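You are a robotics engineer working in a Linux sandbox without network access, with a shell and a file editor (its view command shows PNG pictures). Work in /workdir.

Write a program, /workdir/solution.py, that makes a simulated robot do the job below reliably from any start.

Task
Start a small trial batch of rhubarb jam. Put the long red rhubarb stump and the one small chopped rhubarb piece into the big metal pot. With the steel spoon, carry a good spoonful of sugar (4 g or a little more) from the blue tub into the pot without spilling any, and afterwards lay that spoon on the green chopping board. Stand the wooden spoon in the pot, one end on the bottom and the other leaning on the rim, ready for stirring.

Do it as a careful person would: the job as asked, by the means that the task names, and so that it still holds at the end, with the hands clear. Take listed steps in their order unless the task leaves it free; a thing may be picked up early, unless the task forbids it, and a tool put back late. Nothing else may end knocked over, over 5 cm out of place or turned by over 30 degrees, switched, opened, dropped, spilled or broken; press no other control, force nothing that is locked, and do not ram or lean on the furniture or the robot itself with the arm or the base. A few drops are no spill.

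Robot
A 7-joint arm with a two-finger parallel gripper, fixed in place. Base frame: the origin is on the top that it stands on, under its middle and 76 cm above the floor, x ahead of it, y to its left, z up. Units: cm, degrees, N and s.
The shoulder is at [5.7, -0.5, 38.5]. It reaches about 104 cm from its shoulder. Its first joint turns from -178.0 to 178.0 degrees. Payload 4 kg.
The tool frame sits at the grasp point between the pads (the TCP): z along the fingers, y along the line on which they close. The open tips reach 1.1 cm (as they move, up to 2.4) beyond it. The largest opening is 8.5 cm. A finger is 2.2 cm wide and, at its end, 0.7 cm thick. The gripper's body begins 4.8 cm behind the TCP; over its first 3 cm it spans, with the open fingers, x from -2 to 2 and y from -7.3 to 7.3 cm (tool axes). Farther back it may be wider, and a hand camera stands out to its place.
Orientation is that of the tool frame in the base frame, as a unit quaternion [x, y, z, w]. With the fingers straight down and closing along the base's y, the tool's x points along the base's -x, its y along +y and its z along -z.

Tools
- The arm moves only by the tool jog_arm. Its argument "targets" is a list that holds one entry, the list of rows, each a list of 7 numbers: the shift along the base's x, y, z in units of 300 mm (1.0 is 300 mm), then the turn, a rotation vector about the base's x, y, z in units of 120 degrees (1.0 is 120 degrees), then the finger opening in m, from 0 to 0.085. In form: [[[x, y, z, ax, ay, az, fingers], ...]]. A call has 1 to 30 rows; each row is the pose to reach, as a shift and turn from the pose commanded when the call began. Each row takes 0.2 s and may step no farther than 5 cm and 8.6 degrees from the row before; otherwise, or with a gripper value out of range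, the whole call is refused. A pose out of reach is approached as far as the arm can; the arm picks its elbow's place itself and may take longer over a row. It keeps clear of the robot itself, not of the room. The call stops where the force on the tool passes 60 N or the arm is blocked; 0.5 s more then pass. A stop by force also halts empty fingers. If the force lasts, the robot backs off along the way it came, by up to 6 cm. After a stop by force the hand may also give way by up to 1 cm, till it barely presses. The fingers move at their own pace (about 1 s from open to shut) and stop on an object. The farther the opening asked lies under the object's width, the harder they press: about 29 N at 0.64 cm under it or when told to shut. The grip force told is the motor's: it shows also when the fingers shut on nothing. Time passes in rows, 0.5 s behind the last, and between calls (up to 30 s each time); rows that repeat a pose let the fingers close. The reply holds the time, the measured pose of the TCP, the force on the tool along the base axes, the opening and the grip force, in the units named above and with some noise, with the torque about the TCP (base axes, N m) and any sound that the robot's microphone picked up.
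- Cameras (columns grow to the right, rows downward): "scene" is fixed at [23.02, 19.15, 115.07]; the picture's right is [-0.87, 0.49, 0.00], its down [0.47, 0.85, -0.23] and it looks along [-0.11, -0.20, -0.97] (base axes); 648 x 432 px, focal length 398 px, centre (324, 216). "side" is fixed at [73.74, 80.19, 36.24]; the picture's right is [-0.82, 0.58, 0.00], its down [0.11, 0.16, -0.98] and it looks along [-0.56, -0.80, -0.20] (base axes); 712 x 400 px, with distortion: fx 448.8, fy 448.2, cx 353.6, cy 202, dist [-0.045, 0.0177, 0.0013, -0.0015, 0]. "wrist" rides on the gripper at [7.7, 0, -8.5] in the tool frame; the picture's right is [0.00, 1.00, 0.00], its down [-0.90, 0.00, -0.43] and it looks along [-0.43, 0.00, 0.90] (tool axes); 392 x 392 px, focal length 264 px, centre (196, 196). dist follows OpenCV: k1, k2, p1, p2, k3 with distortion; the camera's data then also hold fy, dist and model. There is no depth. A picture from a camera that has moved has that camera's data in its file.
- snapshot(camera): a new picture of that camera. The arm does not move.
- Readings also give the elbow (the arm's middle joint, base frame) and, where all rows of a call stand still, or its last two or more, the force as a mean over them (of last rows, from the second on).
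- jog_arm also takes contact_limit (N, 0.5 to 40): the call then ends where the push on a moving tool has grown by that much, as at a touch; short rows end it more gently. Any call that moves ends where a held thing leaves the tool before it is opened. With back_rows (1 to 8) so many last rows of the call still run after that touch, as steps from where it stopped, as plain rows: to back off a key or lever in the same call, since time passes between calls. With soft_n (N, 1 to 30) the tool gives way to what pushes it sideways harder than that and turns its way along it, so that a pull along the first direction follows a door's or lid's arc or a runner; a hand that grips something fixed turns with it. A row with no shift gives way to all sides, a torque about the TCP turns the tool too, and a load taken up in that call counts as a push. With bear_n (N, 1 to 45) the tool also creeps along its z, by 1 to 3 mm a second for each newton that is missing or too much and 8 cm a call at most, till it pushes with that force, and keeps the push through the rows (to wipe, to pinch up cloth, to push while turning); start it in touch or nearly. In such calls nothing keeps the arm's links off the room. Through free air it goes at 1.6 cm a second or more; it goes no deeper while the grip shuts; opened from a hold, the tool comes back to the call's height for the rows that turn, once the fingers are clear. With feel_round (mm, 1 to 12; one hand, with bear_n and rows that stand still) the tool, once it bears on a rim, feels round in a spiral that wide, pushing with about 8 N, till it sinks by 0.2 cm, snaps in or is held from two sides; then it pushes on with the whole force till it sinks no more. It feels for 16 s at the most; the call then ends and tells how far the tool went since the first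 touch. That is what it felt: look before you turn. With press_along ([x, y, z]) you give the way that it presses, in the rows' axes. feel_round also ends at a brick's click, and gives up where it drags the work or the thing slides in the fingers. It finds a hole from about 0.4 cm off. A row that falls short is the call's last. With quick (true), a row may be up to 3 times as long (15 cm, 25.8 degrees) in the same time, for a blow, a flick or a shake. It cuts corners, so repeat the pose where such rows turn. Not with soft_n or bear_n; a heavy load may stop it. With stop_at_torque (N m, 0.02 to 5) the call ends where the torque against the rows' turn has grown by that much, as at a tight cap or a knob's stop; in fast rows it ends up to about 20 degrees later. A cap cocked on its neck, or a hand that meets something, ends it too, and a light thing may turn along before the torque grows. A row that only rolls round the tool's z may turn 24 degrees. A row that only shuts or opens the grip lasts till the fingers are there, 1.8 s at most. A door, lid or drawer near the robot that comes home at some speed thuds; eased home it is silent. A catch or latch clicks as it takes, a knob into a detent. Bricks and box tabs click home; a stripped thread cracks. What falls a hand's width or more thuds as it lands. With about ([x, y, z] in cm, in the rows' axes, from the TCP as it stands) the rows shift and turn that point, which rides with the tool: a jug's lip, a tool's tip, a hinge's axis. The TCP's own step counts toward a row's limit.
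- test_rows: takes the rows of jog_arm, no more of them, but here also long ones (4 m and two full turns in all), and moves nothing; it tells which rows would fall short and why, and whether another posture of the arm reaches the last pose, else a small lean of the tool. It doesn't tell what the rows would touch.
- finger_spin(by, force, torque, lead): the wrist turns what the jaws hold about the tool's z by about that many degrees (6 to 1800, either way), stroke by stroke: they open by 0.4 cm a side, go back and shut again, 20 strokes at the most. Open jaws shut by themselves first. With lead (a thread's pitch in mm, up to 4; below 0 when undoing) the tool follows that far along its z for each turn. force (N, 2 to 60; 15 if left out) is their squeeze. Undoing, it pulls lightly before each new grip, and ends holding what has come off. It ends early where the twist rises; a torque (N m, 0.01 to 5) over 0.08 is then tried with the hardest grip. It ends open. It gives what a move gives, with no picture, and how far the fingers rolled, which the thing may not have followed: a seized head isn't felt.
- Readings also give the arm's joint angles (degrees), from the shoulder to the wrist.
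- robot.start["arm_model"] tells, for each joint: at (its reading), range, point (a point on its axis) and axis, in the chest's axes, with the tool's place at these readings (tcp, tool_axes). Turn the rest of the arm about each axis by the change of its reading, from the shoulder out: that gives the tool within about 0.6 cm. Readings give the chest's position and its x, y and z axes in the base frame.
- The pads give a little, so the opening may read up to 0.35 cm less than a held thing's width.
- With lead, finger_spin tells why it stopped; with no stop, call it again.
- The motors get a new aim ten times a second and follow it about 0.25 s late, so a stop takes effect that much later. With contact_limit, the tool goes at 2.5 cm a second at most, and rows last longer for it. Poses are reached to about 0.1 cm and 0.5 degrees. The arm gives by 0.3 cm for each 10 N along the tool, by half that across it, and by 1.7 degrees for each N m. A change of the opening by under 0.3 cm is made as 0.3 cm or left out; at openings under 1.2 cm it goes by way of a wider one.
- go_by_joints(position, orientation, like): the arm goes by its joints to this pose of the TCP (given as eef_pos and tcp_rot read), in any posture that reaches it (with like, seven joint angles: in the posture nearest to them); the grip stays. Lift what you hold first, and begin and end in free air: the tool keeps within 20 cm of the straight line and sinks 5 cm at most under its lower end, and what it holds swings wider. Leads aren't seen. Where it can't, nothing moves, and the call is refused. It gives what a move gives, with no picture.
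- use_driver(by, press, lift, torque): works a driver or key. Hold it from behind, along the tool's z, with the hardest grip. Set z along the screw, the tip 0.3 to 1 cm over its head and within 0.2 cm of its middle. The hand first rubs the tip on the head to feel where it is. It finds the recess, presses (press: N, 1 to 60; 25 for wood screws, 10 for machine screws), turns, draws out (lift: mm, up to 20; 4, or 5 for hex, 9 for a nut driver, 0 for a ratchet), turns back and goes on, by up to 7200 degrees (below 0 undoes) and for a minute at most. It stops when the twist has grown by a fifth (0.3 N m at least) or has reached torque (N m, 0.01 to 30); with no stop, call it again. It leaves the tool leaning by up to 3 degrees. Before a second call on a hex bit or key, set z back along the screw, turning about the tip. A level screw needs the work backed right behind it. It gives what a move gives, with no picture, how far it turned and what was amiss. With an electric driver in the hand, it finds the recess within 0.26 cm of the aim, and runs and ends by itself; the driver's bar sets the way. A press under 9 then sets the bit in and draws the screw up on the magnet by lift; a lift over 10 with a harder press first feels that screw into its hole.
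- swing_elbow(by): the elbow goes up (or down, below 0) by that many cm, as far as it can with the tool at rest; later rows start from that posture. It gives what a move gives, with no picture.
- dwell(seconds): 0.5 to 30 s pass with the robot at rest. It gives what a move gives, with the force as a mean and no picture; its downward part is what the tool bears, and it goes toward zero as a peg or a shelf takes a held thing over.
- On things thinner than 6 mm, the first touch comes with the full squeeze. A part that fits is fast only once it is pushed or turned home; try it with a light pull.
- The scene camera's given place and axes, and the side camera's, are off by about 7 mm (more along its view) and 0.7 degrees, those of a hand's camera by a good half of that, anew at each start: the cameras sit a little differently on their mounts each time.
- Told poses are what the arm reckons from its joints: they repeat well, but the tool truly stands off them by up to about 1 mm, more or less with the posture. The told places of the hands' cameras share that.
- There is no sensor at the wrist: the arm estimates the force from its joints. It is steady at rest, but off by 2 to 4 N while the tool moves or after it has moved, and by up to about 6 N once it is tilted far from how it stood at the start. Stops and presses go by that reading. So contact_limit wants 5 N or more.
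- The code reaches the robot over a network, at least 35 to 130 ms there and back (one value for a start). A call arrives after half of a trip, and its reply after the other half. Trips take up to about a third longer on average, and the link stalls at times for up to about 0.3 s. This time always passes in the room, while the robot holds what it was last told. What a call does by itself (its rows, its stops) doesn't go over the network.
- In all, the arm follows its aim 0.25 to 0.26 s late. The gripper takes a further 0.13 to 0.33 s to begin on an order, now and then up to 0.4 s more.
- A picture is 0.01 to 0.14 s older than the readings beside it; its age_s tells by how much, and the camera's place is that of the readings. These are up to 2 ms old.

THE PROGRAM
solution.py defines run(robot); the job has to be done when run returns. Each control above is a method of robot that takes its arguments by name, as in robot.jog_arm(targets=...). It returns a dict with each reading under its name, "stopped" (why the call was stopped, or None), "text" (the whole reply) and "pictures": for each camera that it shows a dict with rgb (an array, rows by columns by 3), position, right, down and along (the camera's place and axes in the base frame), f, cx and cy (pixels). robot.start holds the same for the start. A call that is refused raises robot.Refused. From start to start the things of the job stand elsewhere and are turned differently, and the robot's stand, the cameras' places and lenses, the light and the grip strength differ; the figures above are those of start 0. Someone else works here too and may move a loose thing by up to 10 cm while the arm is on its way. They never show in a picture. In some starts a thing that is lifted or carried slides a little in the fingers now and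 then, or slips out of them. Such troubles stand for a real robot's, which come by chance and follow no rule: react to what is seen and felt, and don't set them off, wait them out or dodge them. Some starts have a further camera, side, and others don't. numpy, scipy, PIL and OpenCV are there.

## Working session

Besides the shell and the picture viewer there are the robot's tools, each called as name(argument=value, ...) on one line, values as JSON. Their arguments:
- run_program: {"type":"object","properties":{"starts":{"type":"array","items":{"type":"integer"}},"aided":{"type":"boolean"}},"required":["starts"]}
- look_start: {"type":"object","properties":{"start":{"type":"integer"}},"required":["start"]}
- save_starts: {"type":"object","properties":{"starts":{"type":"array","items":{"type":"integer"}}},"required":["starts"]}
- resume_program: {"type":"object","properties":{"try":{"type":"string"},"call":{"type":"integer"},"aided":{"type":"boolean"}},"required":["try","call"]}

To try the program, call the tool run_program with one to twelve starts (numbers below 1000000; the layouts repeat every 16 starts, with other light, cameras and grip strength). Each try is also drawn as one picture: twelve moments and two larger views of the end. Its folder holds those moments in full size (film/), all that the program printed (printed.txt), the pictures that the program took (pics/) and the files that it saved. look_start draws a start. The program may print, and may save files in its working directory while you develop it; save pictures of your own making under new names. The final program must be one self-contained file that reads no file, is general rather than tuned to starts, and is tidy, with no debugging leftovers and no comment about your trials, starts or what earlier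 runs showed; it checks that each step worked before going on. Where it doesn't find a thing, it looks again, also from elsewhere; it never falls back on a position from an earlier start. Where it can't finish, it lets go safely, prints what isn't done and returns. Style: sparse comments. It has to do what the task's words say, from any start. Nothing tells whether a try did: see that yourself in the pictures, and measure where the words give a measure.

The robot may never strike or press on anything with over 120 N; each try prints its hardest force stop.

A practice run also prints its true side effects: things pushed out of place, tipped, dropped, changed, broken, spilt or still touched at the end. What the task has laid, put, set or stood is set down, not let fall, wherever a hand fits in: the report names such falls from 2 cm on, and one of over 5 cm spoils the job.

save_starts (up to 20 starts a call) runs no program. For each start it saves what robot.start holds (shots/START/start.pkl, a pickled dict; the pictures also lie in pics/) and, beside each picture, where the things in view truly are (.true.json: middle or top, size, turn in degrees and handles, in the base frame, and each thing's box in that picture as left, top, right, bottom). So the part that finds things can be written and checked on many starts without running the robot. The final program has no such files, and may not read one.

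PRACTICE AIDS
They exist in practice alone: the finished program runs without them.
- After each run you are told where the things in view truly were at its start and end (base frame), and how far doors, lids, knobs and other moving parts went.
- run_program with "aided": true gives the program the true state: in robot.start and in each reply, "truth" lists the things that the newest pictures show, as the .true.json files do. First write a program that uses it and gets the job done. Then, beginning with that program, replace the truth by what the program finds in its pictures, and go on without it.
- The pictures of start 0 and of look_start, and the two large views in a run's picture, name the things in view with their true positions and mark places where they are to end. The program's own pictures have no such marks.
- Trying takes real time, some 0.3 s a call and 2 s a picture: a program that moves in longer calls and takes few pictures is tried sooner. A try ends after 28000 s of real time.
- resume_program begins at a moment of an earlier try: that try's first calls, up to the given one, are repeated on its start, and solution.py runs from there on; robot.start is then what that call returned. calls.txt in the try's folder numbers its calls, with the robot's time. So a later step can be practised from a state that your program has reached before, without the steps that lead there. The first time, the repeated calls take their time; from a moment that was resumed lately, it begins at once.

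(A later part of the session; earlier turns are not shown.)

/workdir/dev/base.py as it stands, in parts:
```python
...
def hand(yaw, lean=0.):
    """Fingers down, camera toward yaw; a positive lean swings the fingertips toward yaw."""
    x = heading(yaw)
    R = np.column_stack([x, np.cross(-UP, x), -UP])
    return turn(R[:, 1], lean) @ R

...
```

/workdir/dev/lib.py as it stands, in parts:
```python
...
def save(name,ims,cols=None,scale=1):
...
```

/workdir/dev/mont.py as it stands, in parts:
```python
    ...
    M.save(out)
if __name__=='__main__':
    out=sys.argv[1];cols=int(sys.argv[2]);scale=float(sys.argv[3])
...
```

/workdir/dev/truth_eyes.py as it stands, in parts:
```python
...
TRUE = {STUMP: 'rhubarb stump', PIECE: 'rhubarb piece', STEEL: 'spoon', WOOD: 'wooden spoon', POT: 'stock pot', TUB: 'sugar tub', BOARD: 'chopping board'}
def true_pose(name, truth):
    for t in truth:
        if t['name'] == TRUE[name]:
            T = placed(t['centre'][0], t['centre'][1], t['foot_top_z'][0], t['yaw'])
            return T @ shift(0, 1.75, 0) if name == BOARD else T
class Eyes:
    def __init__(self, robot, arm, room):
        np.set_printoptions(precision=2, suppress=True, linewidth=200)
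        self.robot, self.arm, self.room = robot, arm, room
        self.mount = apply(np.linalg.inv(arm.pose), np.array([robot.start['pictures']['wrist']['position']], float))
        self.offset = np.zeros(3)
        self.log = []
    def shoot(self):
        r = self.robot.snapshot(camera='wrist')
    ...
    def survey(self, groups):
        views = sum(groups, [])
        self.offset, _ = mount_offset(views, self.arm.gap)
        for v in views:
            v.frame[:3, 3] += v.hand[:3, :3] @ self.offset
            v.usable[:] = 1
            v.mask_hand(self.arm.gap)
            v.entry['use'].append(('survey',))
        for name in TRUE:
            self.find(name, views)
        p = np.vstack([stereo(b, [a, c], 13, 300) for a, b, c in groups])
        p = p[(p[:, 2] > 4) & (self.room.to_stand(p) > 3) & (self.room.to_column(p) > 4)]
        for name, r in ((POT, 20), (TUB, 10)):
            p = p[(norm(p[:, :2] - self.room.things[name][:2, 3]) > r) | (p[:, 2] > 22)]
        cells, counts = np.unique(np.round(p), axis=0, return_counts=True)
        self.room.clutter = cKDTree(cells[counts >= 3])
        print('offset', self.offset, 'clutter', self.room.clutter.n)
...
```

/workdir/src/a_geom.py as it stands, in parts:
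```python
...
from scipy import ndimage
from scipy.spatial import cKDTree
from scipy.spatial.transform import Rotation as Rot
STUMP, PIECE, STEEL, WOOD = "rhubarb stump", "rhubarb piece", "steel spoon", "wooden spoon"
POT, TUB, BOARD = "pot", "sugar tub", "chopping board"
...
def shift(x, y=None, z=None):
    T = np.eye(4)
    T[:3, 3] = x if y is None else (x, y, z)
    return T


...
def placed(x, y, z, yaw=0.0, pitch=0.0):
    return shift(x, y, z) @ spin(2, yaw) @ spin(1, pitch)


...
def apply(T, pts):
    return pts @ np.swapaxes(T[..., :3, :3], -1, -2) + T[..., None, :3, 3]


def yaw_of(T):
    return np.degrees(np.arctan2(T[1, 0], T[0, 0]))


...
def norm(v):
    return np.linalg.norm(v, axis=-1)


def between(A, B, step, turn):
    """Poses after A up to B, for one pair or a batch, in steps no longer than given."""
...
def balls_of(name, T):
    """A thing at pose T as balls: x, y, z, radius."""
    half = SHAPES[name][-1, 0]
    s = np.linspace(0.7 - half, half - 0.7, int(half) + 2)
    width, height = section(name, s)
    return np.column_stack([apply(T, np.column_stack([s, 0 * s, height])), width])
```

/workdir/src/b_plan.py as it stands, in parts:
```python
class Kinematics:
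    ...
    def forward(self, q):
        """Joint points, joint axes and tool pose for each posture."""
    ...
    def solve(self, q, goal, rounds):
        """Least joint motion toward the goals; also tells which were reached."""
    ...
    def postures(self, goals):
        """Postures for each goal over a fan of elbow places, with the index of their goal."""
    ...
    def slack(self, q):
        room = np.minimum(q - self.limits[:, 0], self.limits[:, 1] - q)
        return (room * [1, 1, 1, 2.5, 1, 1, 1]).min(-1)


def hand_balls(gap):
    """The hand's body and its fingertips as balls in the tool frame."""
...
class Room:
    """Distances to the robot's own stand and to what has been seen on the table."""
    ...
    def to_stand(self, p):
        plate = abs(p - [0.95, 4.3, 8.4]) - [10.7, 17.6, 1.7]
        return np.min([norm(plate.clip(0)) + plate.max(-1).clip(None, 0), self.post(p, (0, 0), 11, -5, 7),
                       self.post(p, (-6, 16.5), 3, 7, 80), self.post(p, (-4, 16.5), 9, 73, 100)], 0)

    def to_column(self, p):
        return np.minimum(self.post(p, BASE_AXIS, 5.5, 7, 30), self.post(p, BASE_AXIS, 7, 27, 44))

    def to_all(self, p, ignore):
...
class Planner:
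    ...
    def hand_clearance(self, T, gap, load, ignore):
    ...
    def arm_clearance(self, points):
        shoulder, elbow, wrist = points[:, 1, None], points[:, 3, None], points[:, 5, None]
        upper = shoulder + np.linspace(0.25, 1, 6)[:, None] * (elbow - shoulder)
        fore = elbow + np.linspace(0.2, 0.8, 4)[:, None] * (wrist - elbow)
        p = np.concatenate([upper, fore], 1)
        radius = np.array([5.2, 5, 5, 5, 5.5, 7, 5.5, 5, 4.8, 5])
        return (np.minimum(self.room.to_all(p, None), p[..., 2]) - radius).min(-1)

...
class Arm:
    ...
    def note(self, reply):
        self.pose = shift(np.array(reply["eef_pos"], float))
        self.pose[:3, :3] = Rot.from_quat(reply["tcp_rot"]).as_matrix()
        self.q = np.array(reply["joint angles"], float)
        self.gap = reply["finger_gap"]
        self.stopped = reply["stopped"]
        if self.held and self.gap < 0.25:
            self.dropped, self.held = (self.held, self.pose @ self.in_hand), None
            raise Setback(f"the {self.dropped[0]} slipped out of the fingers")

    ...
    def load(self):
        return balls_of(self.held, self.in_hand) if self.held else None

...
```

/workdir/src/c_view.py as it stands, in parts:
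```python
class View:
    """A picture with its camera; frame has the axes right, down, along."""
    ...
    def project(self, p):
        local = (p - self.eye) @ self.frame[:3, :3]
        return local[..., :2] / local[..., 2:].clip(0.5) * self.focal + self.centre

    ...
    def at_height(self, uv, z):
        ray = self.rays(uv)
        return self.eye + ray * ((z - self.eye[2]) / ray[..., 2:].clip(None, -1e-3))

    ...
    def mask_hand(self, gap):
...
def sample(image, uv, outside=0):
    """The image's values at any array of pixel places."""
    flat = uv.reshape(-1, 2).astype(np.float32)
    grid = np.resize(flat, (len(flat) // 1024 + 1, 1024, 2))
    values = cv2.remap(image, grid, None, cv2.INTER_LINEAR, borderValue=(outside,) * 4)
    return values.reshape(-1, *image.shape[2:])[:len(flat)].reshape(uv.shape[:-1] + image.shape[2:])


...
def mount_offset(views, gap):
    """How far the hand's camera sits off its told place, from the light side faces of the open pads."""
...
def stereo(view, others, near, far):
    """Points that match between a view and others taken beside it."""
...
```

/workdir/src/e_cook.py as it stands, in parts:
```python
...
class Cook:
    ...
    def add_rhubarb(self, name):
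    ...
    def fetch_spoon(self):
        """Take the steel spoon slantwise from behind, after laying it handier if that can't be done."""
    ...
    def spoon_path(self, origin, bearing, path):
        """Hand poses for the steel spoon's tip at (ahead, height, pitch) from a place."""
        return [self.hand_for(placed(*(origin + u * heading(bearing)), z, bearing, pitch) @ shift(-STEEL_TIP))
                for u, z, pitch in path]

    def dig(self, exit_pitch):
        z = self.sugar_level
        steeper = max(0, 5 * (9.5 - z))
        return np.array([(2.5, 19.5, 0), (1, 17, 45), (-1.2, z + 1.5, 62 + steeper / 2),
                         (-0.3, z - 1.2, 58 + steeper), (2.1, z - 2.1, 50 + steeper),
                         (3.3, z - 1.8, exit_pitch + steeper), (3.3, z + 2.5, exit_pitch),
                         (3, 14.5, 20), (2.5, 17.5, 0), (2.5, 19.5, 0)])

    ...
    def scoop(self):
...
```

View /workdir/pics/b.png

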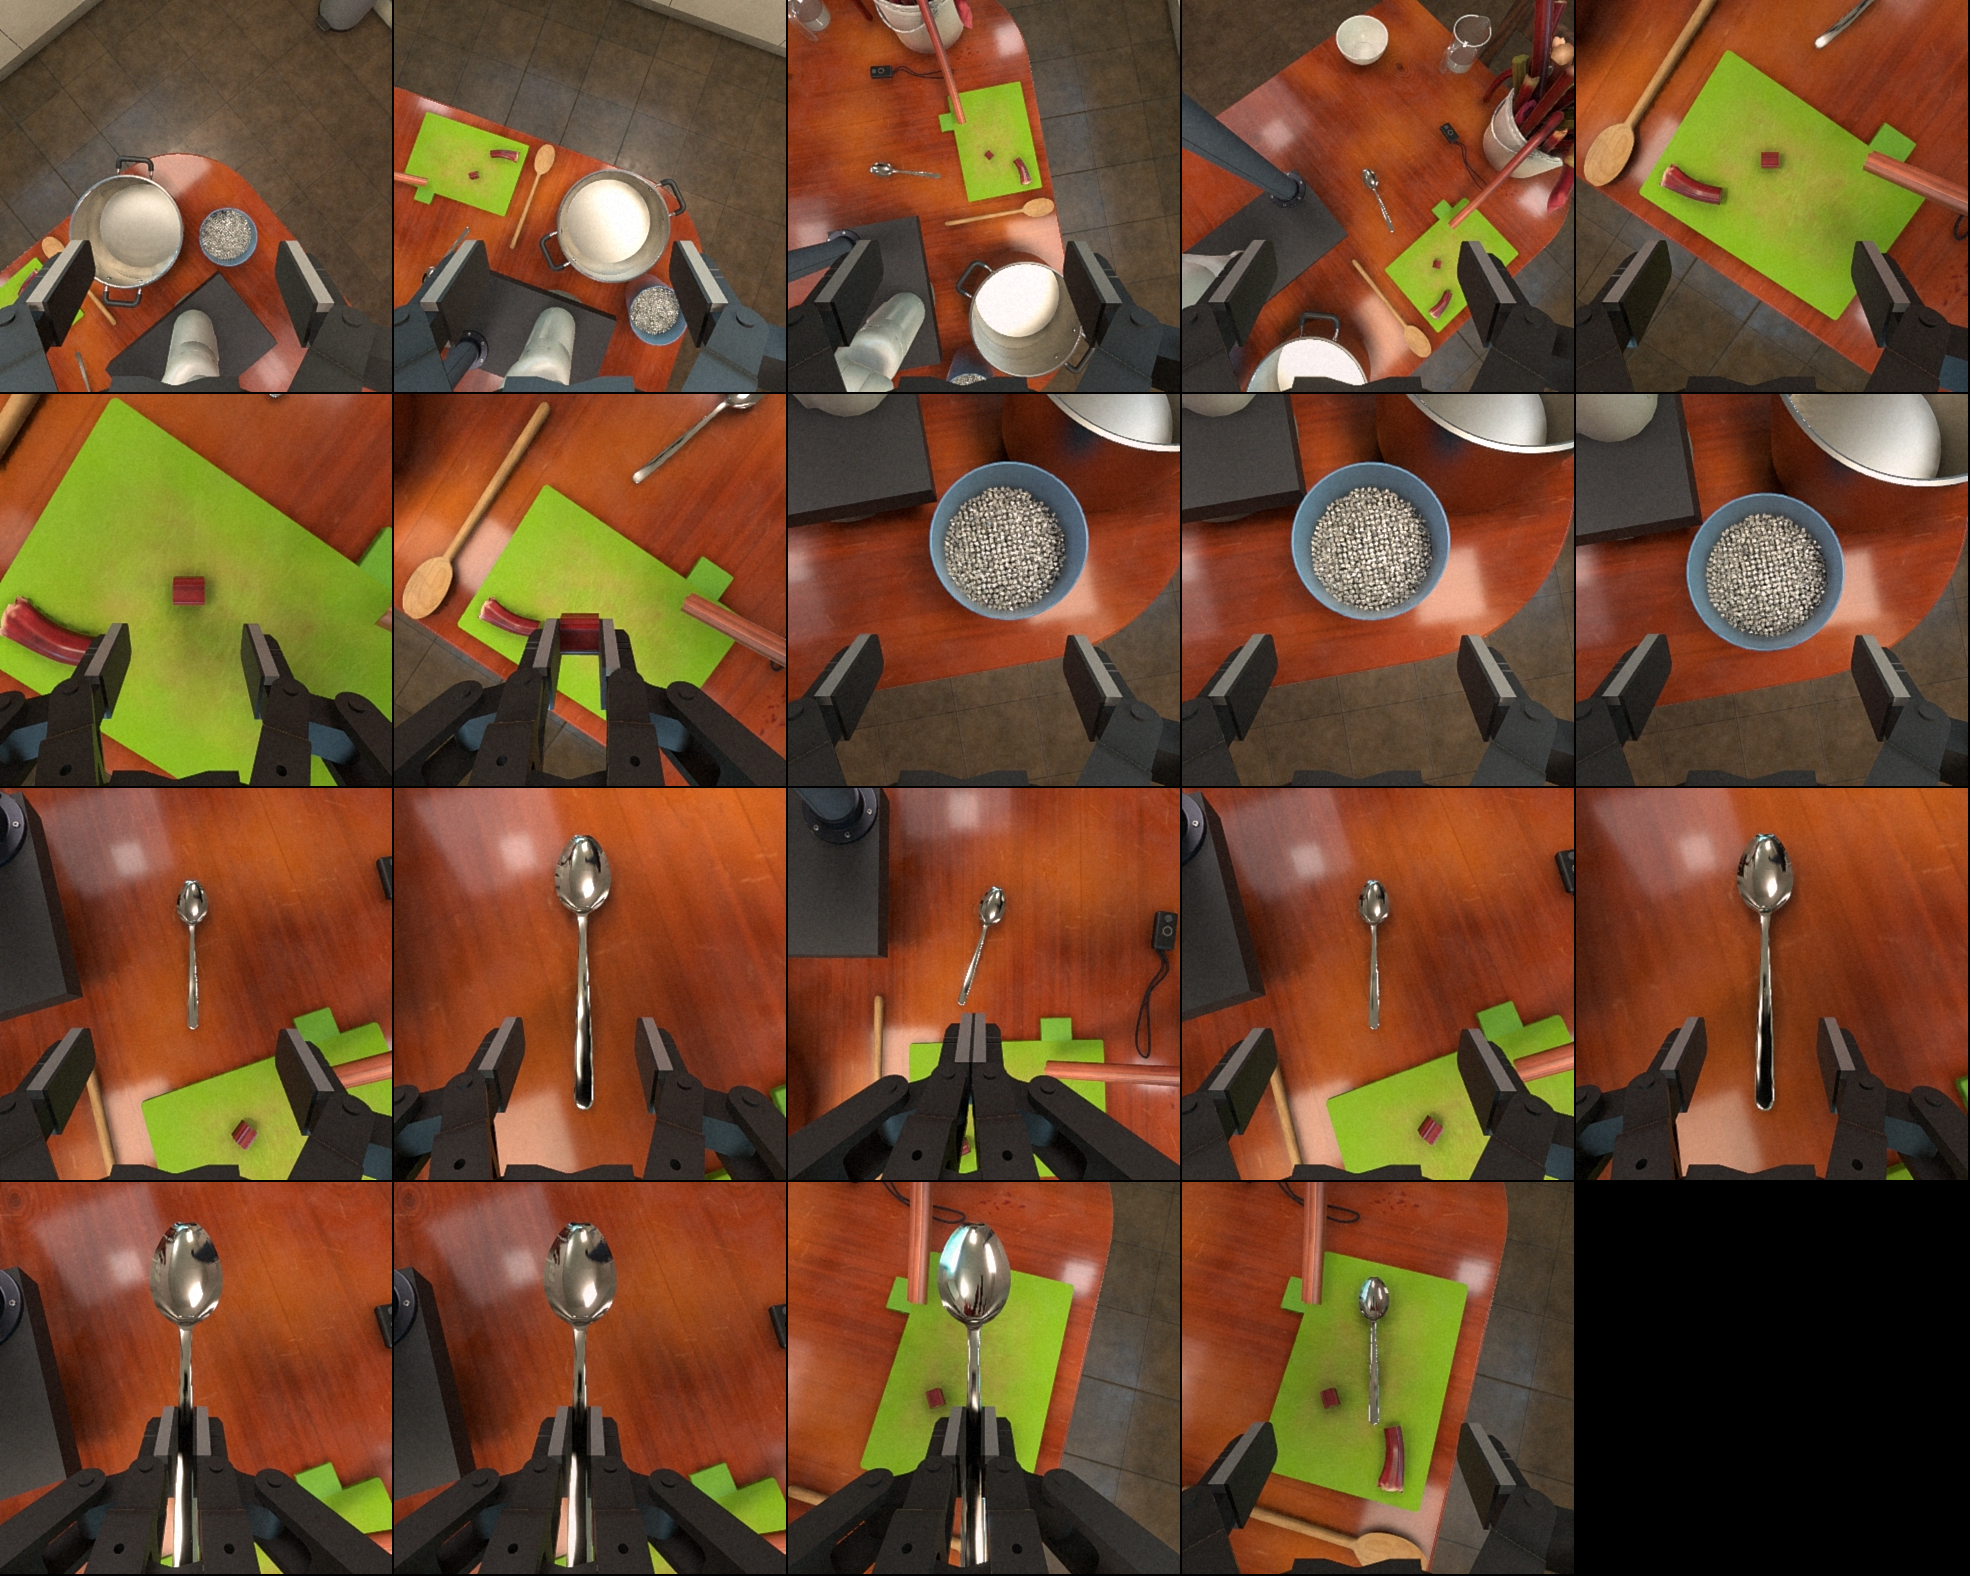

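```bash
cd /workdir; cat > dev/t9.py <<'E'
exec(open('dev/lib.py').read())
for run in ('014_start12','013_start0','013_start4','013_start10'):
    d=pickle.load(open(f'runs/{run}/log.pkl','rb'))
    es=[e for e in d['log'] if e.get('cam','wrist')=='wrist'][:12]
    vs=[View(e['view'],e['pose']) for e in es]
    off,_=mount_offset(vs,8.53)
    for v in vs: v.frame[:3,3]+=v.hand[:3,:3]@off; v.mask_hand(8.53)
    for k in range(0,len(vs),3):
        out=[]
        for o in (k,k+2):
            a,b=vs[k+1],vs[o]
            uv=np.stack(np.meshgrid(np.arange(392.),np.arange(392.)),-1)
            w=sample(b.rgb*b.usable[...,None],b.project(a.at_height(uv,0)))
            ga,gb=[x[...,1].clip(0,255).astype(np.uint8) for x in (a.rgb,w)]
            m=((a.rgb[...,0]>1.6*a.rgb[...,1])&(a.usable>0)&(w[...,0]>0)).astype(np.uint8)
            m=cv2.erode(m,np.ones((15,15),np.uint8))
            p=cv2.goodFeaturesToTrack(ga,200,0.01,6,mask=m)
            if p is None: continue
            q,s,e=cv2.calcOpticalFlowPyrLK(ga,gb,p,None,winSize=(15,15),maxLevel=1)
            f=np.median((q-p)[s[:,0]>0,0],0)
            dh=np.linalg.inv(b.hand)@b.frame
            out.append((f,len(p),es[o]['view']['age_s'],dh[:3,3]-off, Rot.from_matrix(dh[:3,:3]).as_rotvec(degrees=True)))
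        print(run,k,*out)
E
python dev/t9.py
```

```text
014_start12 0 (array([ 3.34, -0.91], dtype=float32), 53, 0.041, array([ 7.73,  0.06, -8.45]), array([-20.05, -19.98,  88.47])) (array([0.98, 0.32], dtype=float32), 50, 0.028, array([ 7.66,  0.08, -8.46]), array([-19.92, -19.92,  88.37]))
014_start12 3 (array([-0.03,  0.02], dtype=float32), 99, 0.043, array([ 7.65,  0.1 , -8.47]), array([-19.94, -20.09,  88.44])) (array([ 0.21, -0.29], dtype=float32), 84, 0.03, array([ 7.67,  0.08, -8.42]), array([-19.96, -20.05,  88.37]))
014_start12 6 (array([-0.48, -0.02], dtype=float32), 200, 0.04, array([ 7.66,  0.  , -8.52]), array([-19.92, -20.05,  88.5 ])) (array([-0.2 , -0.37], dtype=float32), 200, 0.037, array([ 7.72, -0.03, -8.53]), array([-19.95, -19.95,  88.4 ]))
014_start12 9 (array([-0.01, -0.13], dtype=float32), 200, 0.016, array([ 7.68, -0.04, -8.46]), array([-19.93, -20.  ,  88.34])) (array([-0.11, -0.05], dtype=float32), 200, 0.023, array([ 7.67, -0.05, -8.49]), array([-19.93, -19.96,  88.39]))
013_start0 0 (array([ 0.66, -0.86], dtype=float32), 29, 0.124, array([ 7.69, -0.06, -8.43]), array([-20.12, -19.88,  88.35])) (array([ 0.25, -1.75], dtype=float32), 26, 0.123, array([ 7.69, -0.01, -8.5 ]), array([-19.95, -19.84,  88.43]))
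013_start0 3 (array([-0.81,  1.5 ], dtype=float32), 76, 0.121, array([ 7.71, -0.  , -8.41]), array([-20.03, -20.03,  88.4 ])) (array([ 0.19, -3.67], dtype=float32), 50, 0.12, array([ 7.73, -0.01, -8.46]), array([-19.83, -19.83,  88.33]))
013_start0 6 (array([-0.16,  0.29], dtype=float32), 200, 0.111, array([ 7.68,  0.06, -8.44]), array([-19.96, -20.15,  88.4 ])) (array([ 1.52, -0.09], dtype=float32), 200, 0.122, array([ 7.69,  0.04, -8.44]), array([-20.09, -19.98,  88.49]))
013_start4 0 (array([-0.18,  0.17], dtype=float32), 200, 0.122, array([ 7.68, -0.02, -8.5 ]), array([-19.97, -19.94,  88.53])) (array([-0.4 , -0.14], dtype=float32), 200, 0.093, array([ 7.63, -0.06, -8.49]), array([-19.94, -19.9 ,  88.42]))
013_start4 3 (array([-0.31,  0.04], dtype=float32), 200, 0.092, array([ 7.73, -0.03, -8.46]), array([-19.95, -19.94,  88.38])) (array([-0.27, -0.36], dtype=float32), 200, 0.117, array([ 7.7 , -0.08, -8.47]), array([-20.  , -19.98,  88.44]))
013_start4 6 (array([-0.06,  0.22], dtype=float32), 163, 0.108, array([ 7.77,  0.05, -8.39]), array([-19.96, -20.03,  88.39])) (array([-0.19, -0.21], dtype=float32), 165, 0.093, array([ 7.76,  0.01, -8.4 ]), array([-19.96, -20.  ,  88.34]))
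013_start10 0 (array([-3.69,  4.5 ], dtype=float32), 37, 0.027, array([ 7.69,  0.02, -8.48]), array([-19.95, -19.99,  88.32])) (array([-0.12,  0.18], dtype=float32), 43, 0.038, array([ 7.61,  0.04, -8.49]), array([-19.92, -19.91,  88.39]))
013_start10 3 (array([-0.29,  0.98], dtype=float32), 47, 0.023, array([ 7.64,  0.01, -8.5 ]), array([-19.99, -19.95,  88.33])) (array([-0.02, -0.66], dtype=float32), 38, 0.034, array([ 7.64,  0.01, -8.5 ]), array([-19.9 , -19.93,  88.36]))
013_start10 6 (array([ 0.2 , -0.17], dtype=float32), 200, 0.029, array([ 7.68, -0.03, -8.51]), array([-20.03, -20.  ,  88.32])) (array([0.58, 0.01], dtype=float32), 200, 0.017, array([ 7.68, -0.05, -8.46]), array([-20.08, -19.98,  88.38]))
```

```bash
cd /workdir; cat >> src/c_view.py <<'E'


def solid_parts(points):
    """The points on a centimetre grid, without small stray clusters."""
    cells, counts = np.unique(np.round(points), axis=0, return_counts=True)
    cells = cells[counts >= 2]
    links = cKDTree(cells).sparse_distance_matrix(cKDTree(cells), 2.1)
    labels = connected_components(links)[1]
    return cells[np.bincount(labels)[labels] >= 20]
E
sed -i 's/^from scipy.spatial import cKDTree/from scipy.sparse.csgraph import connected_components\nfrom scipy.spatial import cKDTree/' src/a_geom.py
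python - <<'E'
s=open('/workdir/dev/truth_eyes.py').read()
s=s.replace("""        cells, counts = np.unique(np.round(p), axis=0, return_counts=True)
        self.room.clutter = cKDTree(cells[counts >= 3])""","        self.room.clutter = cKDTree(solid_parts(p))")
open('/workdir/dev/truth_eyes.py','w').write(s)
E
cat > dev/mkclutter.py <<'E'
exec(open('dev/lib.py').read())
out=[];ims=[]
for run,dy in (('014_start12',0),('013_start0',10),('013_start10',0)):
    d=pickle.load(open(f'runs/{run}/log.pkl','rb'))
    es=[e for e in d['log'] if e.get('cam','wrist')=='wrist'][:12]
    vs=[View(e['view'],e['pose']) for e in es]
    off,_=mount_offset(vs,8.53)
    for v in vs: v.frame[:3,3]+=v.hand[:3,:3]@off; v.mask_hand(8.53)
    p=np.vstack([stereo(vs[k+1],[vs[k],vs[k+2]],13,300) for k in range(0,len(vs),3)])
    room=Room()
    p = p[(p[:, 2] > 4) & (room.to_stand(p) > 3) & (room.to_column(p) > 4)]
    p[:,1]+=dy
    for c, r in (((33,-4), 20), ((18,-20), 10)): p = p[(norm(p[:, :2] - c) > r) | (p[:, 2] > 22)]
    c=solid_parts(p); out.append(c); print(len(c))
    im=np.zeros((600,600,3))
    for x,y,z in c[np.argsort(c[:,2])]:
        cv2.circle(im,(int(300-(y-45)*6),int(300-(x-15)*6)),3,cv2.applyColorMap(np.array([[min(255,z*4.3)]],np.uint8),cv2.COLORMAP_JET)[0,0,::-1].tolist(),-1)
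    for x in range(-20,60,10):
        for y in range(0,100,10): cv2.putText(im,f'.{x},{y}',(int(300-(y-45)*6),int(300-(x-15)*6)),0,.3,(255,255,255))
    ims.append(im)
save('a',ims)
np.save('dev/clutter.npy',np.unique(np.vstack(out),axis=0))
E
python dev/mkclutter.py
cat > dev/mock.py <<'E'
exec(open('/workdir/dev/lib.py').read())
_src=open('/workdir/dev/truth_eyes.py').read(); exec(_src[:_src.index('class Eyes')]); exec(_src[_src.index('class Eyes'):].replace('class Eyes','class TE'))
CL=np.load('/workdir/dev/clutter.npy')
class Mock:
    class Refused(Exception): pass
    def __init__(s,n,jitter=None):
        s.start=pickle.load(open(f'/workdir/shots/{n}/start.pkl','rb'))
        tr=sum([json.load(open(f))['things'] for f in glob.glob(f'/workdir/shots/{n}/pics/*.true.json')],[])
        s.world={k:true_pose(k,tr) for k in TRUE}
        M=s.world[POT]@np.linalg.inv(placed(33,-4,0,-45))
        s.clutter=apply(M,CL)
        s.kin=Kinematics(s.start); s.q=np.array(s.start['joint angles'],float); s.gap=8.53; s.held=None; s.t=0; s.calls=0
        s.room=Room(); s.clutter=s.clutter[s.room.to_stand(s.clutter)>0]; s.room.clutter=cKDTree(s.clutter); s.room.things=s.world; s.pl=Planner(s.kin,s.room); s.worst=(99,0); s.slack=99
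        if jitter: jitter(s)
    @property
    def T(s): return s.kin.forward(s.q)[2][0]
    def check(s,T):
        if s.held: s.world[s.held]=T@s.rel
        keep={k:v for k,v in s.world.items() if k in (POT,TUB)}; s.room.things=keep
        body=hand_balls(s.gap)[0]; p=apply(T,body[:,:3])
        c=min((s.room.to_all(p,None)-body[:,3]).min(), s.pl.arm_clearance(s.kin.forward(s.q)[0])[0])
        s.worst=min(s.worst,(round(float(c),1),s.calls)); s.slack=min(s.slack,s.kin.slack(s.q))
    def reply(s):
        T=s.T; s.calls+=1
        return {'eef_pos':T[:3,3],'tcp_rot':Rot.from_matrix(T[:3,:3]).as_quat(),'joint angles':s.q.copy(),'finger_gap':s.gap,'stopped':None}
    def jog_arm(s,targets,**kw):
        rows=np.array(targets[0]); T0=s.T; assert len(rows)<=30; prev=T0
        for r in rows:
            G=shift(T0[:3,3]+r[:3]*30); G[:3,:3]=Rot.from_rotvec(r[3:6]*120,degrees=True).as_matrix()@T0[:3,:3]
            assert norm(G[:3,3]-prev[:3,3])<5 and np.degrees(Rot.from_matrix(G[:3,:3]@prev[:3,:3].T).magnitude())<8.6; prev=G
            s.q=s.kin.solve(s.q[None],G[None],4)[0][0]; s.check(s.T); s.t+=.2
        aim=rows[-1,6]*100; assert 0<=aim<=8.5001
        if aim>s.gap+.2: s.held=None
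        if aim==0 and not s.held:
            tip=apply(s.T,np.array([[0,0,2.]]))[0]
            for k,w in ((STUMP,2.3),(PIECE,2),(STEEL,.92),(WOOD,1.1)):
                if norm(balls_of(k,s.world[k])[:,:3]-tip).min()<1.5: s.held=k; s.gap=w; s.rel=np.linalg.inv(s.T)@s.world[k]
        if not s.held: s.gap=aim
        s.t+=1; return s.reply()
    def go_by_joints(s,position,orientation,like):
        q0=s.q; s.t+=abs(like-q0).max()/20+1
        for q in np.linspace(q0,like,10): s.q=q; s.check(s.T)
        return s.reply()
class Eyes(TE):
    def shoot(s): return None
    def survey(s,groups):
        s.room.things.update({k:v.copy() for k,v in s.robot.world.items()}); s.room.clutter=cKDTree(s.robot.clutter)
    def find(s,name,views,near=None,reach=None): s.room.things[name]=s.robot.world[name].copy(); return True
    def check_hold(s): pass
    def sugar_level(s,v): return 10.0
    def sugar_on_spoon(s,e): return 6
    def check_standing(s): pass
if __name__=='__main__':
    for n in sys.argv[1:]:
        r=Mock(n); t=time.time(); print('== start',n,r.world[STEEL][:2,3],round(yaw_of(r.world[STEEL])))
        run(r); print('calls',r.calls,'sim s',round(r.t),'cpu',round(time.time()-t,1),'worst clearance',r.worst,'slack',round(r.slack))
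E
python dev/mock.py 12
```

```text
2506
2481
1893
== start 12 [ 9.1 33.7] 163
looking over the table done
setback: no clear way for the arm
setback: no clear way for the arm
setback: no clear way for the arm
setback: no clear way for the arm
setback: no clear way for the arm
setback: no clear way for the arm
the rhubarb stump into the pot NOT done
the rhubarb piece into the pot done
setback: no clear way for the arm
setback: no clear way for the arm
setback: no clear way for the arm
setback: no clear way for the arm
setback: no clear way for the arm
setback: no clear way for the arm
the sugar into the pot NOT done
the steel spoon onto the board done
setback: no clear way for the arm
setback: no clear way for the arm
setback: no clear way for the arm
setback: no clear way for the arm
setback: no clear way for the arm
setback: no clear way for the arm
the wooden spoon into the pot NOT done
calls 49 sim s 123 cpu 5.2 worst clearance (1.2, 30) slack 5
```

View /workdir/pics/a.png

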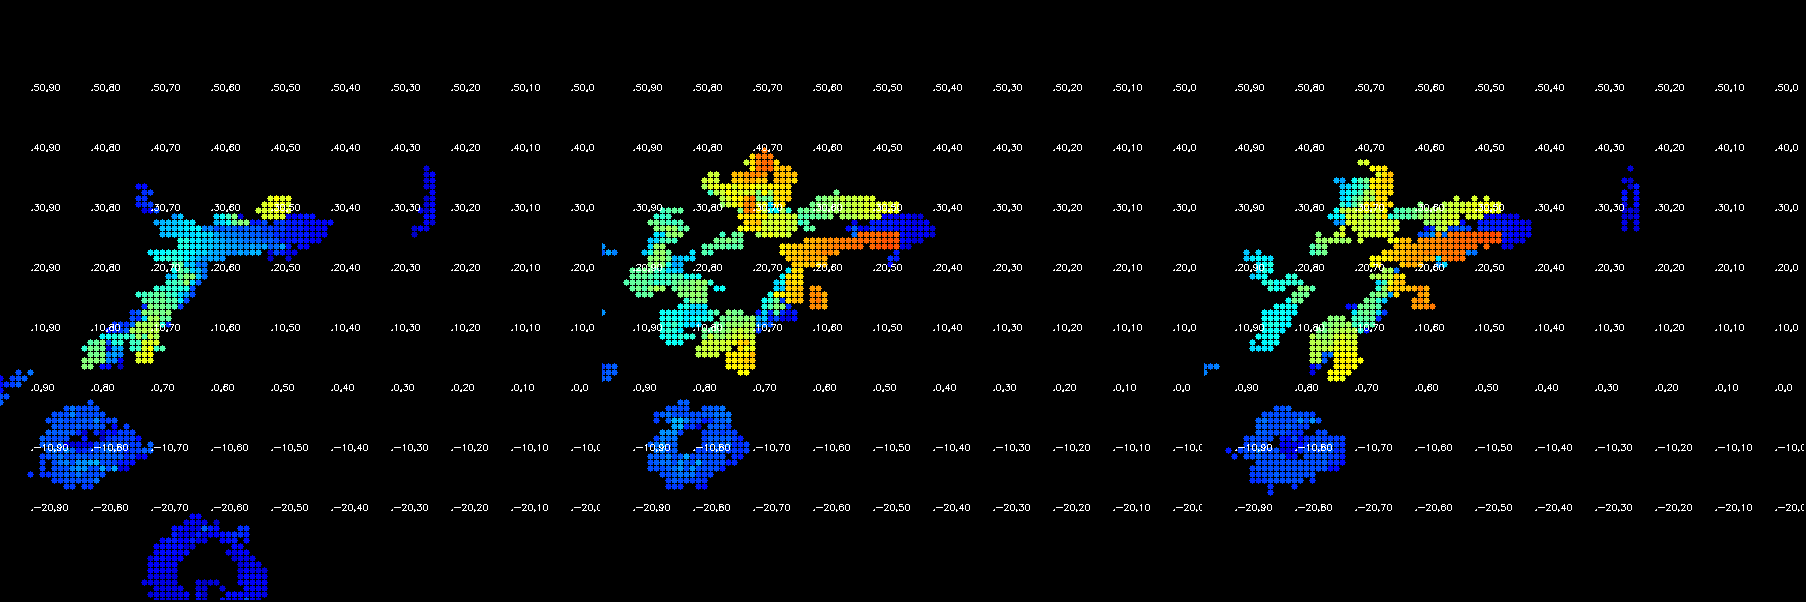

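```bash
cd /workdir; sed -i 's/p\[:, 2\] > 4)/p[:, 2] > 5.5)/' dev/mkclutter.py dev/truth_eyes.py; python dev/mkclutter.py
cat > dev/t10.py <<'E'
exec(open('dev/mock.py').read().split("if __name__")[0])
r=Mock(12); c=Cook(r); c.survey()
def dbg(self,options,gap,now,load=None,ignore=None,stay=False):
    out=orig(self,options,gap,now,load,ignore,stay)
    if not out:
        keys=np.array([o[1] for o in options]); cl=self.hand_clearance(keys,gap,load,ignore)[0]
        print('EMPTY',len(options),'best per key',cl.max(0),'best',cl[cl.min(1).argmax()],'live',(cl.min(1)>1).sum())
    return out
orig=Planner.rank; Planner.rank=dbg
for f,a in ((c.add_rhubarb,(STUMP,)),(c.add_rhubarb,(PIECE,)),(c.add_sugar,()),(c.lay_spoon,()),(c.stand_spoon,())):
    try: f(*a); print('ok')
    except Setback as e: print(e)
E
python dev/t10.py
```

```text
2203
2415
1819
ok
ok
EMPTY 120 best per key [15.25  9.81  9.77  9.14  8.72  8.15  8.1   8.3   8.28  9.32  9.81  5.05  3.4   2.65  8.79  5.92] best [2.8  3.15 6.89 7.16 6.63 7.85 7.67 8.3  4.23 3.67 3.15 4.34 3.31 2.65 8.77 4.91] live 55
no clear way for the arm
ok
EMPTY 48 best per key [10.19  0.64 -0.71 -1.29] best [ 9.39 -0.36 -0.71 -1.29] live 0
ok
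```

```bash
cd /workdir; cat >> dev/t10.py <<'E'
E
cat > dev/t11.py <<'E'
exec(open('dev/mock.py').read().split("if __name__")[0])
r=Mock(sys.argv[1]); c=Cook(r); c.survey()
def follow(self, q, poses, which):
    cost = np.full(len(q), np.inf)
    live, worst = np.arange(len(q)), np.zeros(len(q))
    print('follow',len(q),len(set(which)),poses.shape)
    for k in range(poses.shape[1]):
        if not len(live): return cost
        new, reached = self.kin.solve(q, poses[which[live], k], 3)
        slack, clear = self.kin.slack(new), self.arm_clearance(self.kin.forward(new)[0])
        good = reached & (slack > 5) & (clear > self.MARGIN) & (abs(new - q).max(1) < 24)
        if not good.all(): print(k,len(live),(~reached).sum(),(slack<=5).sum(),(clear<=1).sum(),(abs(new - q).max(1) >= 24).sum(), new[~good][0], poses[which[live[~good][0]],k][:3,3])
        q, live = new[good], live[good]
    cost[live] = 0
    return cost
c.add_rhubarb(STUMP); c.sugar_level=10; c.fetch_spoon()
Planner.follow=follow
c.scoop()
E
python dev/t11.py 12 2>&1 | tail -50
```

```text
follow 427 50 (55, 48, 4, 4)
0 427 0 86 8 0 [ -73.37   41.93   63.57  113.22  -39.79   94.97 -171.3 ] [  6.52 -26.63  27.51]
1 333 0 10 0 0 [-77.17  43.63  -0.08  85.65  -8.19  90.   170.03] [ 18.   -32.09  25.34]
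2 323 0 2 0 0 [  84.23  -53.54  -90.42  145.89  -43.05   92.56 -145.55] [  7.45 -17.17  23.17]
3 321 0 3 0 0 [ 170.25  -65.83 -109.94   90.47  -30.08   92.73 -123.15] [ 26.45 -24.88  21.01]
4 318 0 8 0 0 [ -66.97   54.07   95.34  143.69  -49.96   92.88 -156.4 ] [  8.87 -20.    22.15]
5 310 0 22 0 0 [ 56.44  32.17  90.05 143.65 -17.42  36.28 -72.69] [ 22.25 -12.64  23.3 ]
6 288 0 21 0 0 [ -31.42   31.52   71.56  123.51  -37.18   65.46 -174.73] [ 14.07 -26.81  24.44]
7 267 0 18 0 6 [ -19.8    56.43  115.19  134.78  -48.92   86.03 -170.69] [ 11.73 -23.62  25.59]
8 243 0 11 0 0 [ -30.3     7.62   32.63  129.53   -6.84   39.24 -172.36] [ 21.3  -25.72  26.74]
9 232 5 17 0 72 [-63.54   6.77  -7.58 136.91  22.89  39.63  67.88] [ 12.7  -23.06  24.88]
10 154 32 137 0 113 [   7.9    74.3   122.19  143.05  -57.4    73.42 -173.36] [ 14.02 -23.98  23.03]
11 3 0 3 0 0 [-121.24   69.73 -106.99  143.36   73.27   65.25  153.92] [ 23.57 -20.    21.51]
Traceback (most recent call last):
  File "/workdir/dev/t11.py", line 18, in <module>
    c.scoop()
    ~~~~~~~^^
  File "/workdir/src/e_cook.py", line 247, in scoop
    _, bearing = self.approach(TUB, lambda tub: list(options(tub)), ignore=TUB)
                 ~~~~~~~~~~~~~^^^^^^^^^^^^^^^^^^^^^^^^^^^^^^^^^^^^^^^^^^^^^^^^^
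  File "/workdir/src/e_cook.py", line 126, in approach
    keys, note = self.go(options(self.things[name]), **how)
                 ~~~~~~~^^^^^^^^^^^^^^^^^^^^^^^^^^^^^^^^^^^
  File "/workdir/src/e_cook.py", line 40, in go
    raise Setback("no clear way for the arm")
Setback: no clear way for the arm
```

```bash
cd /workdir; cat runs/012_start12/printed.txt; cat > dev/t12.py <<'E'
exec(open('dev/mock.py').read().split("if __name__")[0])
r=Mock(sys.argv[1]); c=Cook(r); c.survey()
c.add_rhubarb(STUMP); c.sugar_level=10; c.fetch_spoon()
print(c.arm.kin.limits)
for b in (0,15,30,45):
    keys=np.array(c.spoon_path(c.things[TUB][:2,3],b,[(-1,26,0),*c.dig(44)]))
    poses=np.concatenate([keys[:1]]+[between(keys[k],keys[k+1],3,10)[0] for k in range(len(keys)-1)])
    print(b,c.planner.hand_clearance(keys,1,c.arm.load,TUB)[0])
    q,_=c.arm.kin.postures(poses[:1]); q=q[[np.abs(q[:,[2,4]]).sum(1).argmin()]]
    for P in poses[:16]:
        q,ok=c.arm.kin.solve(q,P[None],3); print('  ',q[0].round(),ok,c.planner.arm_clearance(c.arm.kin.forward(q)[0]))
E
python dev/t12.py 12
```

```text
now [-0.05 20.05 60.19  0.  ]
[ 2.5 17.5  0.   0. ] [ 0.03  0.05 -0.03] [-129.6   52.9  -47.4  108.    10.4   63.4  128.4] None 0.92 6
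[ 3.3 12.5 44.   0. ] [ 0.05  0.04 -0.  ] [-111.3   20.3  -57.9  136.3   36.3   37.5   75.4] None 0.92 111
[ 2.5 17.5  0.   0. ] [-0.05  0.02 -0.01] [-135.8   60.7  -60.6  107.6   21.4   66.8  115.4] None 0.92 17
[[-175.  175.]
 [-126.  126.]
 [-175.  175.]
 [   2.  145.]
 [-175.  175.]
 [-117.  117.]
 [-175.  175.]]
0 [7.5  6.73 7.65 7.57 7.08 7.93 8.1  8.1  6.66 7.13 6.73]
   [-137.   18.    0.  131.  -29.   65.  158.] [ True] [9.23]
   [-136.   21.   -1.  134.  -32.   59.  160.] [ True] [10.71]
   [-135.   25.   -2.  137.  -35.   53.  163.] [ True] [12.3]
   [-134.   29.   -4.  139.  -39.   48.  166.] [ True] [13.1]
   [-126.   19.   -4.  142.  -37.   44.  155.] [ True] [11.11]
   [-116.   10.   -4.  143.  -31.   40.  138.] [ True] [7.65]
   [-105.    3.   -6.  142.  -20.   38.  115.] [ True] [4.73]
   [-95.   0. -12. 140.  -6.  40.  88.] [ True] [3.06]
   [-87.   1. -19. 136.   7.  45.  63.] [ True] [3.35]
   [-79.   9. -25. 136.  20.  46.  39.] [ True] [8.82]
   [-70.  18. -26. 134.  30.  51.  20.] [ True] [14.98]
   [-70.  19. -25. 136.  32.  46.  19.] [ True] [15.33]
   [-71.  21. -24. 138.  34.  41.  18.] [ True] [15.58]
   [-77.  21. -24. 142.  34.  30.  23.] [ True] [15.4]
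   [-86.  20. -26. 144.  32.  23.  30.] [ True] [15.01]
   [-92.  16. -32. 142.  25.  29.  37.] [ True] [13.03]
15 [12.12  9.1   8.98  8.06  7.58  8.02  7.59  7.59  7.97  8.56  9.1 ]
   [-125.   24.    0.  121.  -26.   70.  157.] [ True] [13.45]
   [-124.   26.   -1.  124.  -28.   65.  159.] [ True] [13.69]
   [-124.   29.   -1.  127.  -30.   60.  160.] [ True] [13.97]
   [-123.   32.   -2.  129.  -32.   55.  163.] [ True] [14.28]
   [-116.   23.   -2.  133.  -30.   49.  155.] [ True] [13.92]
   [-108.   15.   -2.  135.  -26.   45.  143.] [ True] [11.12]
   [-98.   8.  -2. 137. -18.  42. 125.] [ True] [7.74]
   [-87.   3.  -4. 137.  -6.  41. 102.] [ True] [5.23]
   [-78.   2.  -9. 135.   8.  44.  78.] [ True] [4.3]
   [-70.   7. -14. 136.  22.  43.  54.] [ True] [8.43]
   [-60.  15. -16. 136.  33.  46.  32.] [ True] [13.96]
   [-61.  17. -15. 138.  34.  41.  32.] [ True] [14.77]
   [-62.  19. -14. 140.  36.  36.  31.] [ True] [15.45]
   [-70.  19. -15. 142.  34.  27.  39.] [ True] [15.4]
   [-81.  19. -19. 143.  29.  22.  50.] [ True] [15.11]
   [-86.  15. -25. 141.  23.  27.  56.] [ True] [13.13]
30 [15.2   8.91  9.53  8.6   7.96  8.13  7.24  7.24  7.69  8.35  8.91]
   [-115.   29.    0.  112.  -23.   75.  158.] [ True] [14.66]
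   [-114.   30.   -0.  115.  -24.   71.  159.] [ True] [14.89]
   [-113.   32.   -1.  117.  -25.   66.  160.] [ True] [15.16]
   [-113.   35.   -2.  120.  -26.   61.  161.] [ True] [15.45]
   [-107.   26.   -1.  125.  -25.   55.  156.] [ True] [14.9]
   [-101.   19.   -0.  128.  -22.   50.  147.] [ True] [13.96]
   [-92.  12.   0. 131. -16.  45. 134.] [ True] [10.61]
   [-82.   6.  -1. 133.  -5.  42. 115.] [ True] [7.37]
   [-72.   3.  -3. 134.   8.  43.  93.] [ True] [5.28]
   [-64.   7.  -8. 137.  23.  40.  68.] [ True] [8.11]
   [-53.  13.  -9. 139.  37.  41.  43.] [ True] [12.93]
   [-54.  15.  -8. 140.  38.  36.  42.] [ True] [13.99]
   [-55.  17.  -7. 141.  40.  32.  42.] [ True] [15.08]
   [-65.  19.  -9. 143.  34.  23.  54.] [ True] [15.4]
   [-78.  19. -16. 142.  27.  21.  68.] [ True] [15.21]
   [-82.  15. -21. 140.  21.  27.  73.] [ True] [13.36]
45 [15.25  8.83  9.51  9.14  8.35  8.15  7.1   7.1   7.57  8.27  8.83]
   [-105.   33.    0.  103.  -19.   81.  159.] [ True] [15.88]
   [-104.   34.   -0.  106.  -20.   76.  160.] [ True] [16.07]
   [-104.   36.   -1.  109.  -20.   72.  161.] [ True] [16.3]
   [-103.   38.   -1.  111.  -21.   67.  162.] [ True] [16.56]
   [-99.  30.  -0. 117. -20.  61. 158.] [ True] [15.86]
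   [-94.  22.   0. 122. -18.  54. 152.] [ True] [15.09]
   [-86.  15.   1. 126. -13.  48. 142.] [ True] [13.13]
   [-78.   9.   1. 130.  -5.  44. 128.] [ True] [9.32]
   [-68.   4.  -0. 133.   7.  42. 108.] [ True] [6.21]
   [-59.   6.  -3. 137.  24.  36.  82.] [ True] [7.82]
   [-47.  12.  -3. 141.  42.  35.  53.] [ True] [11.65]
   [-49.  14.  -2. 142.  43.  31.  53.] [ True] [13.26]
   [-50.  16.  -1. 143.  45.  26.  52.] [ True] [14.53]
   [-62.  18.  -6. 143.  35.  20.  68.] [ True] [15.39]
   [-76.  20. -14. 141.  25.  20.  84.] [ True] [15.31]
   [-81.  16. -19. 140.  21.  26.  88.] [ True] [13.64]
```

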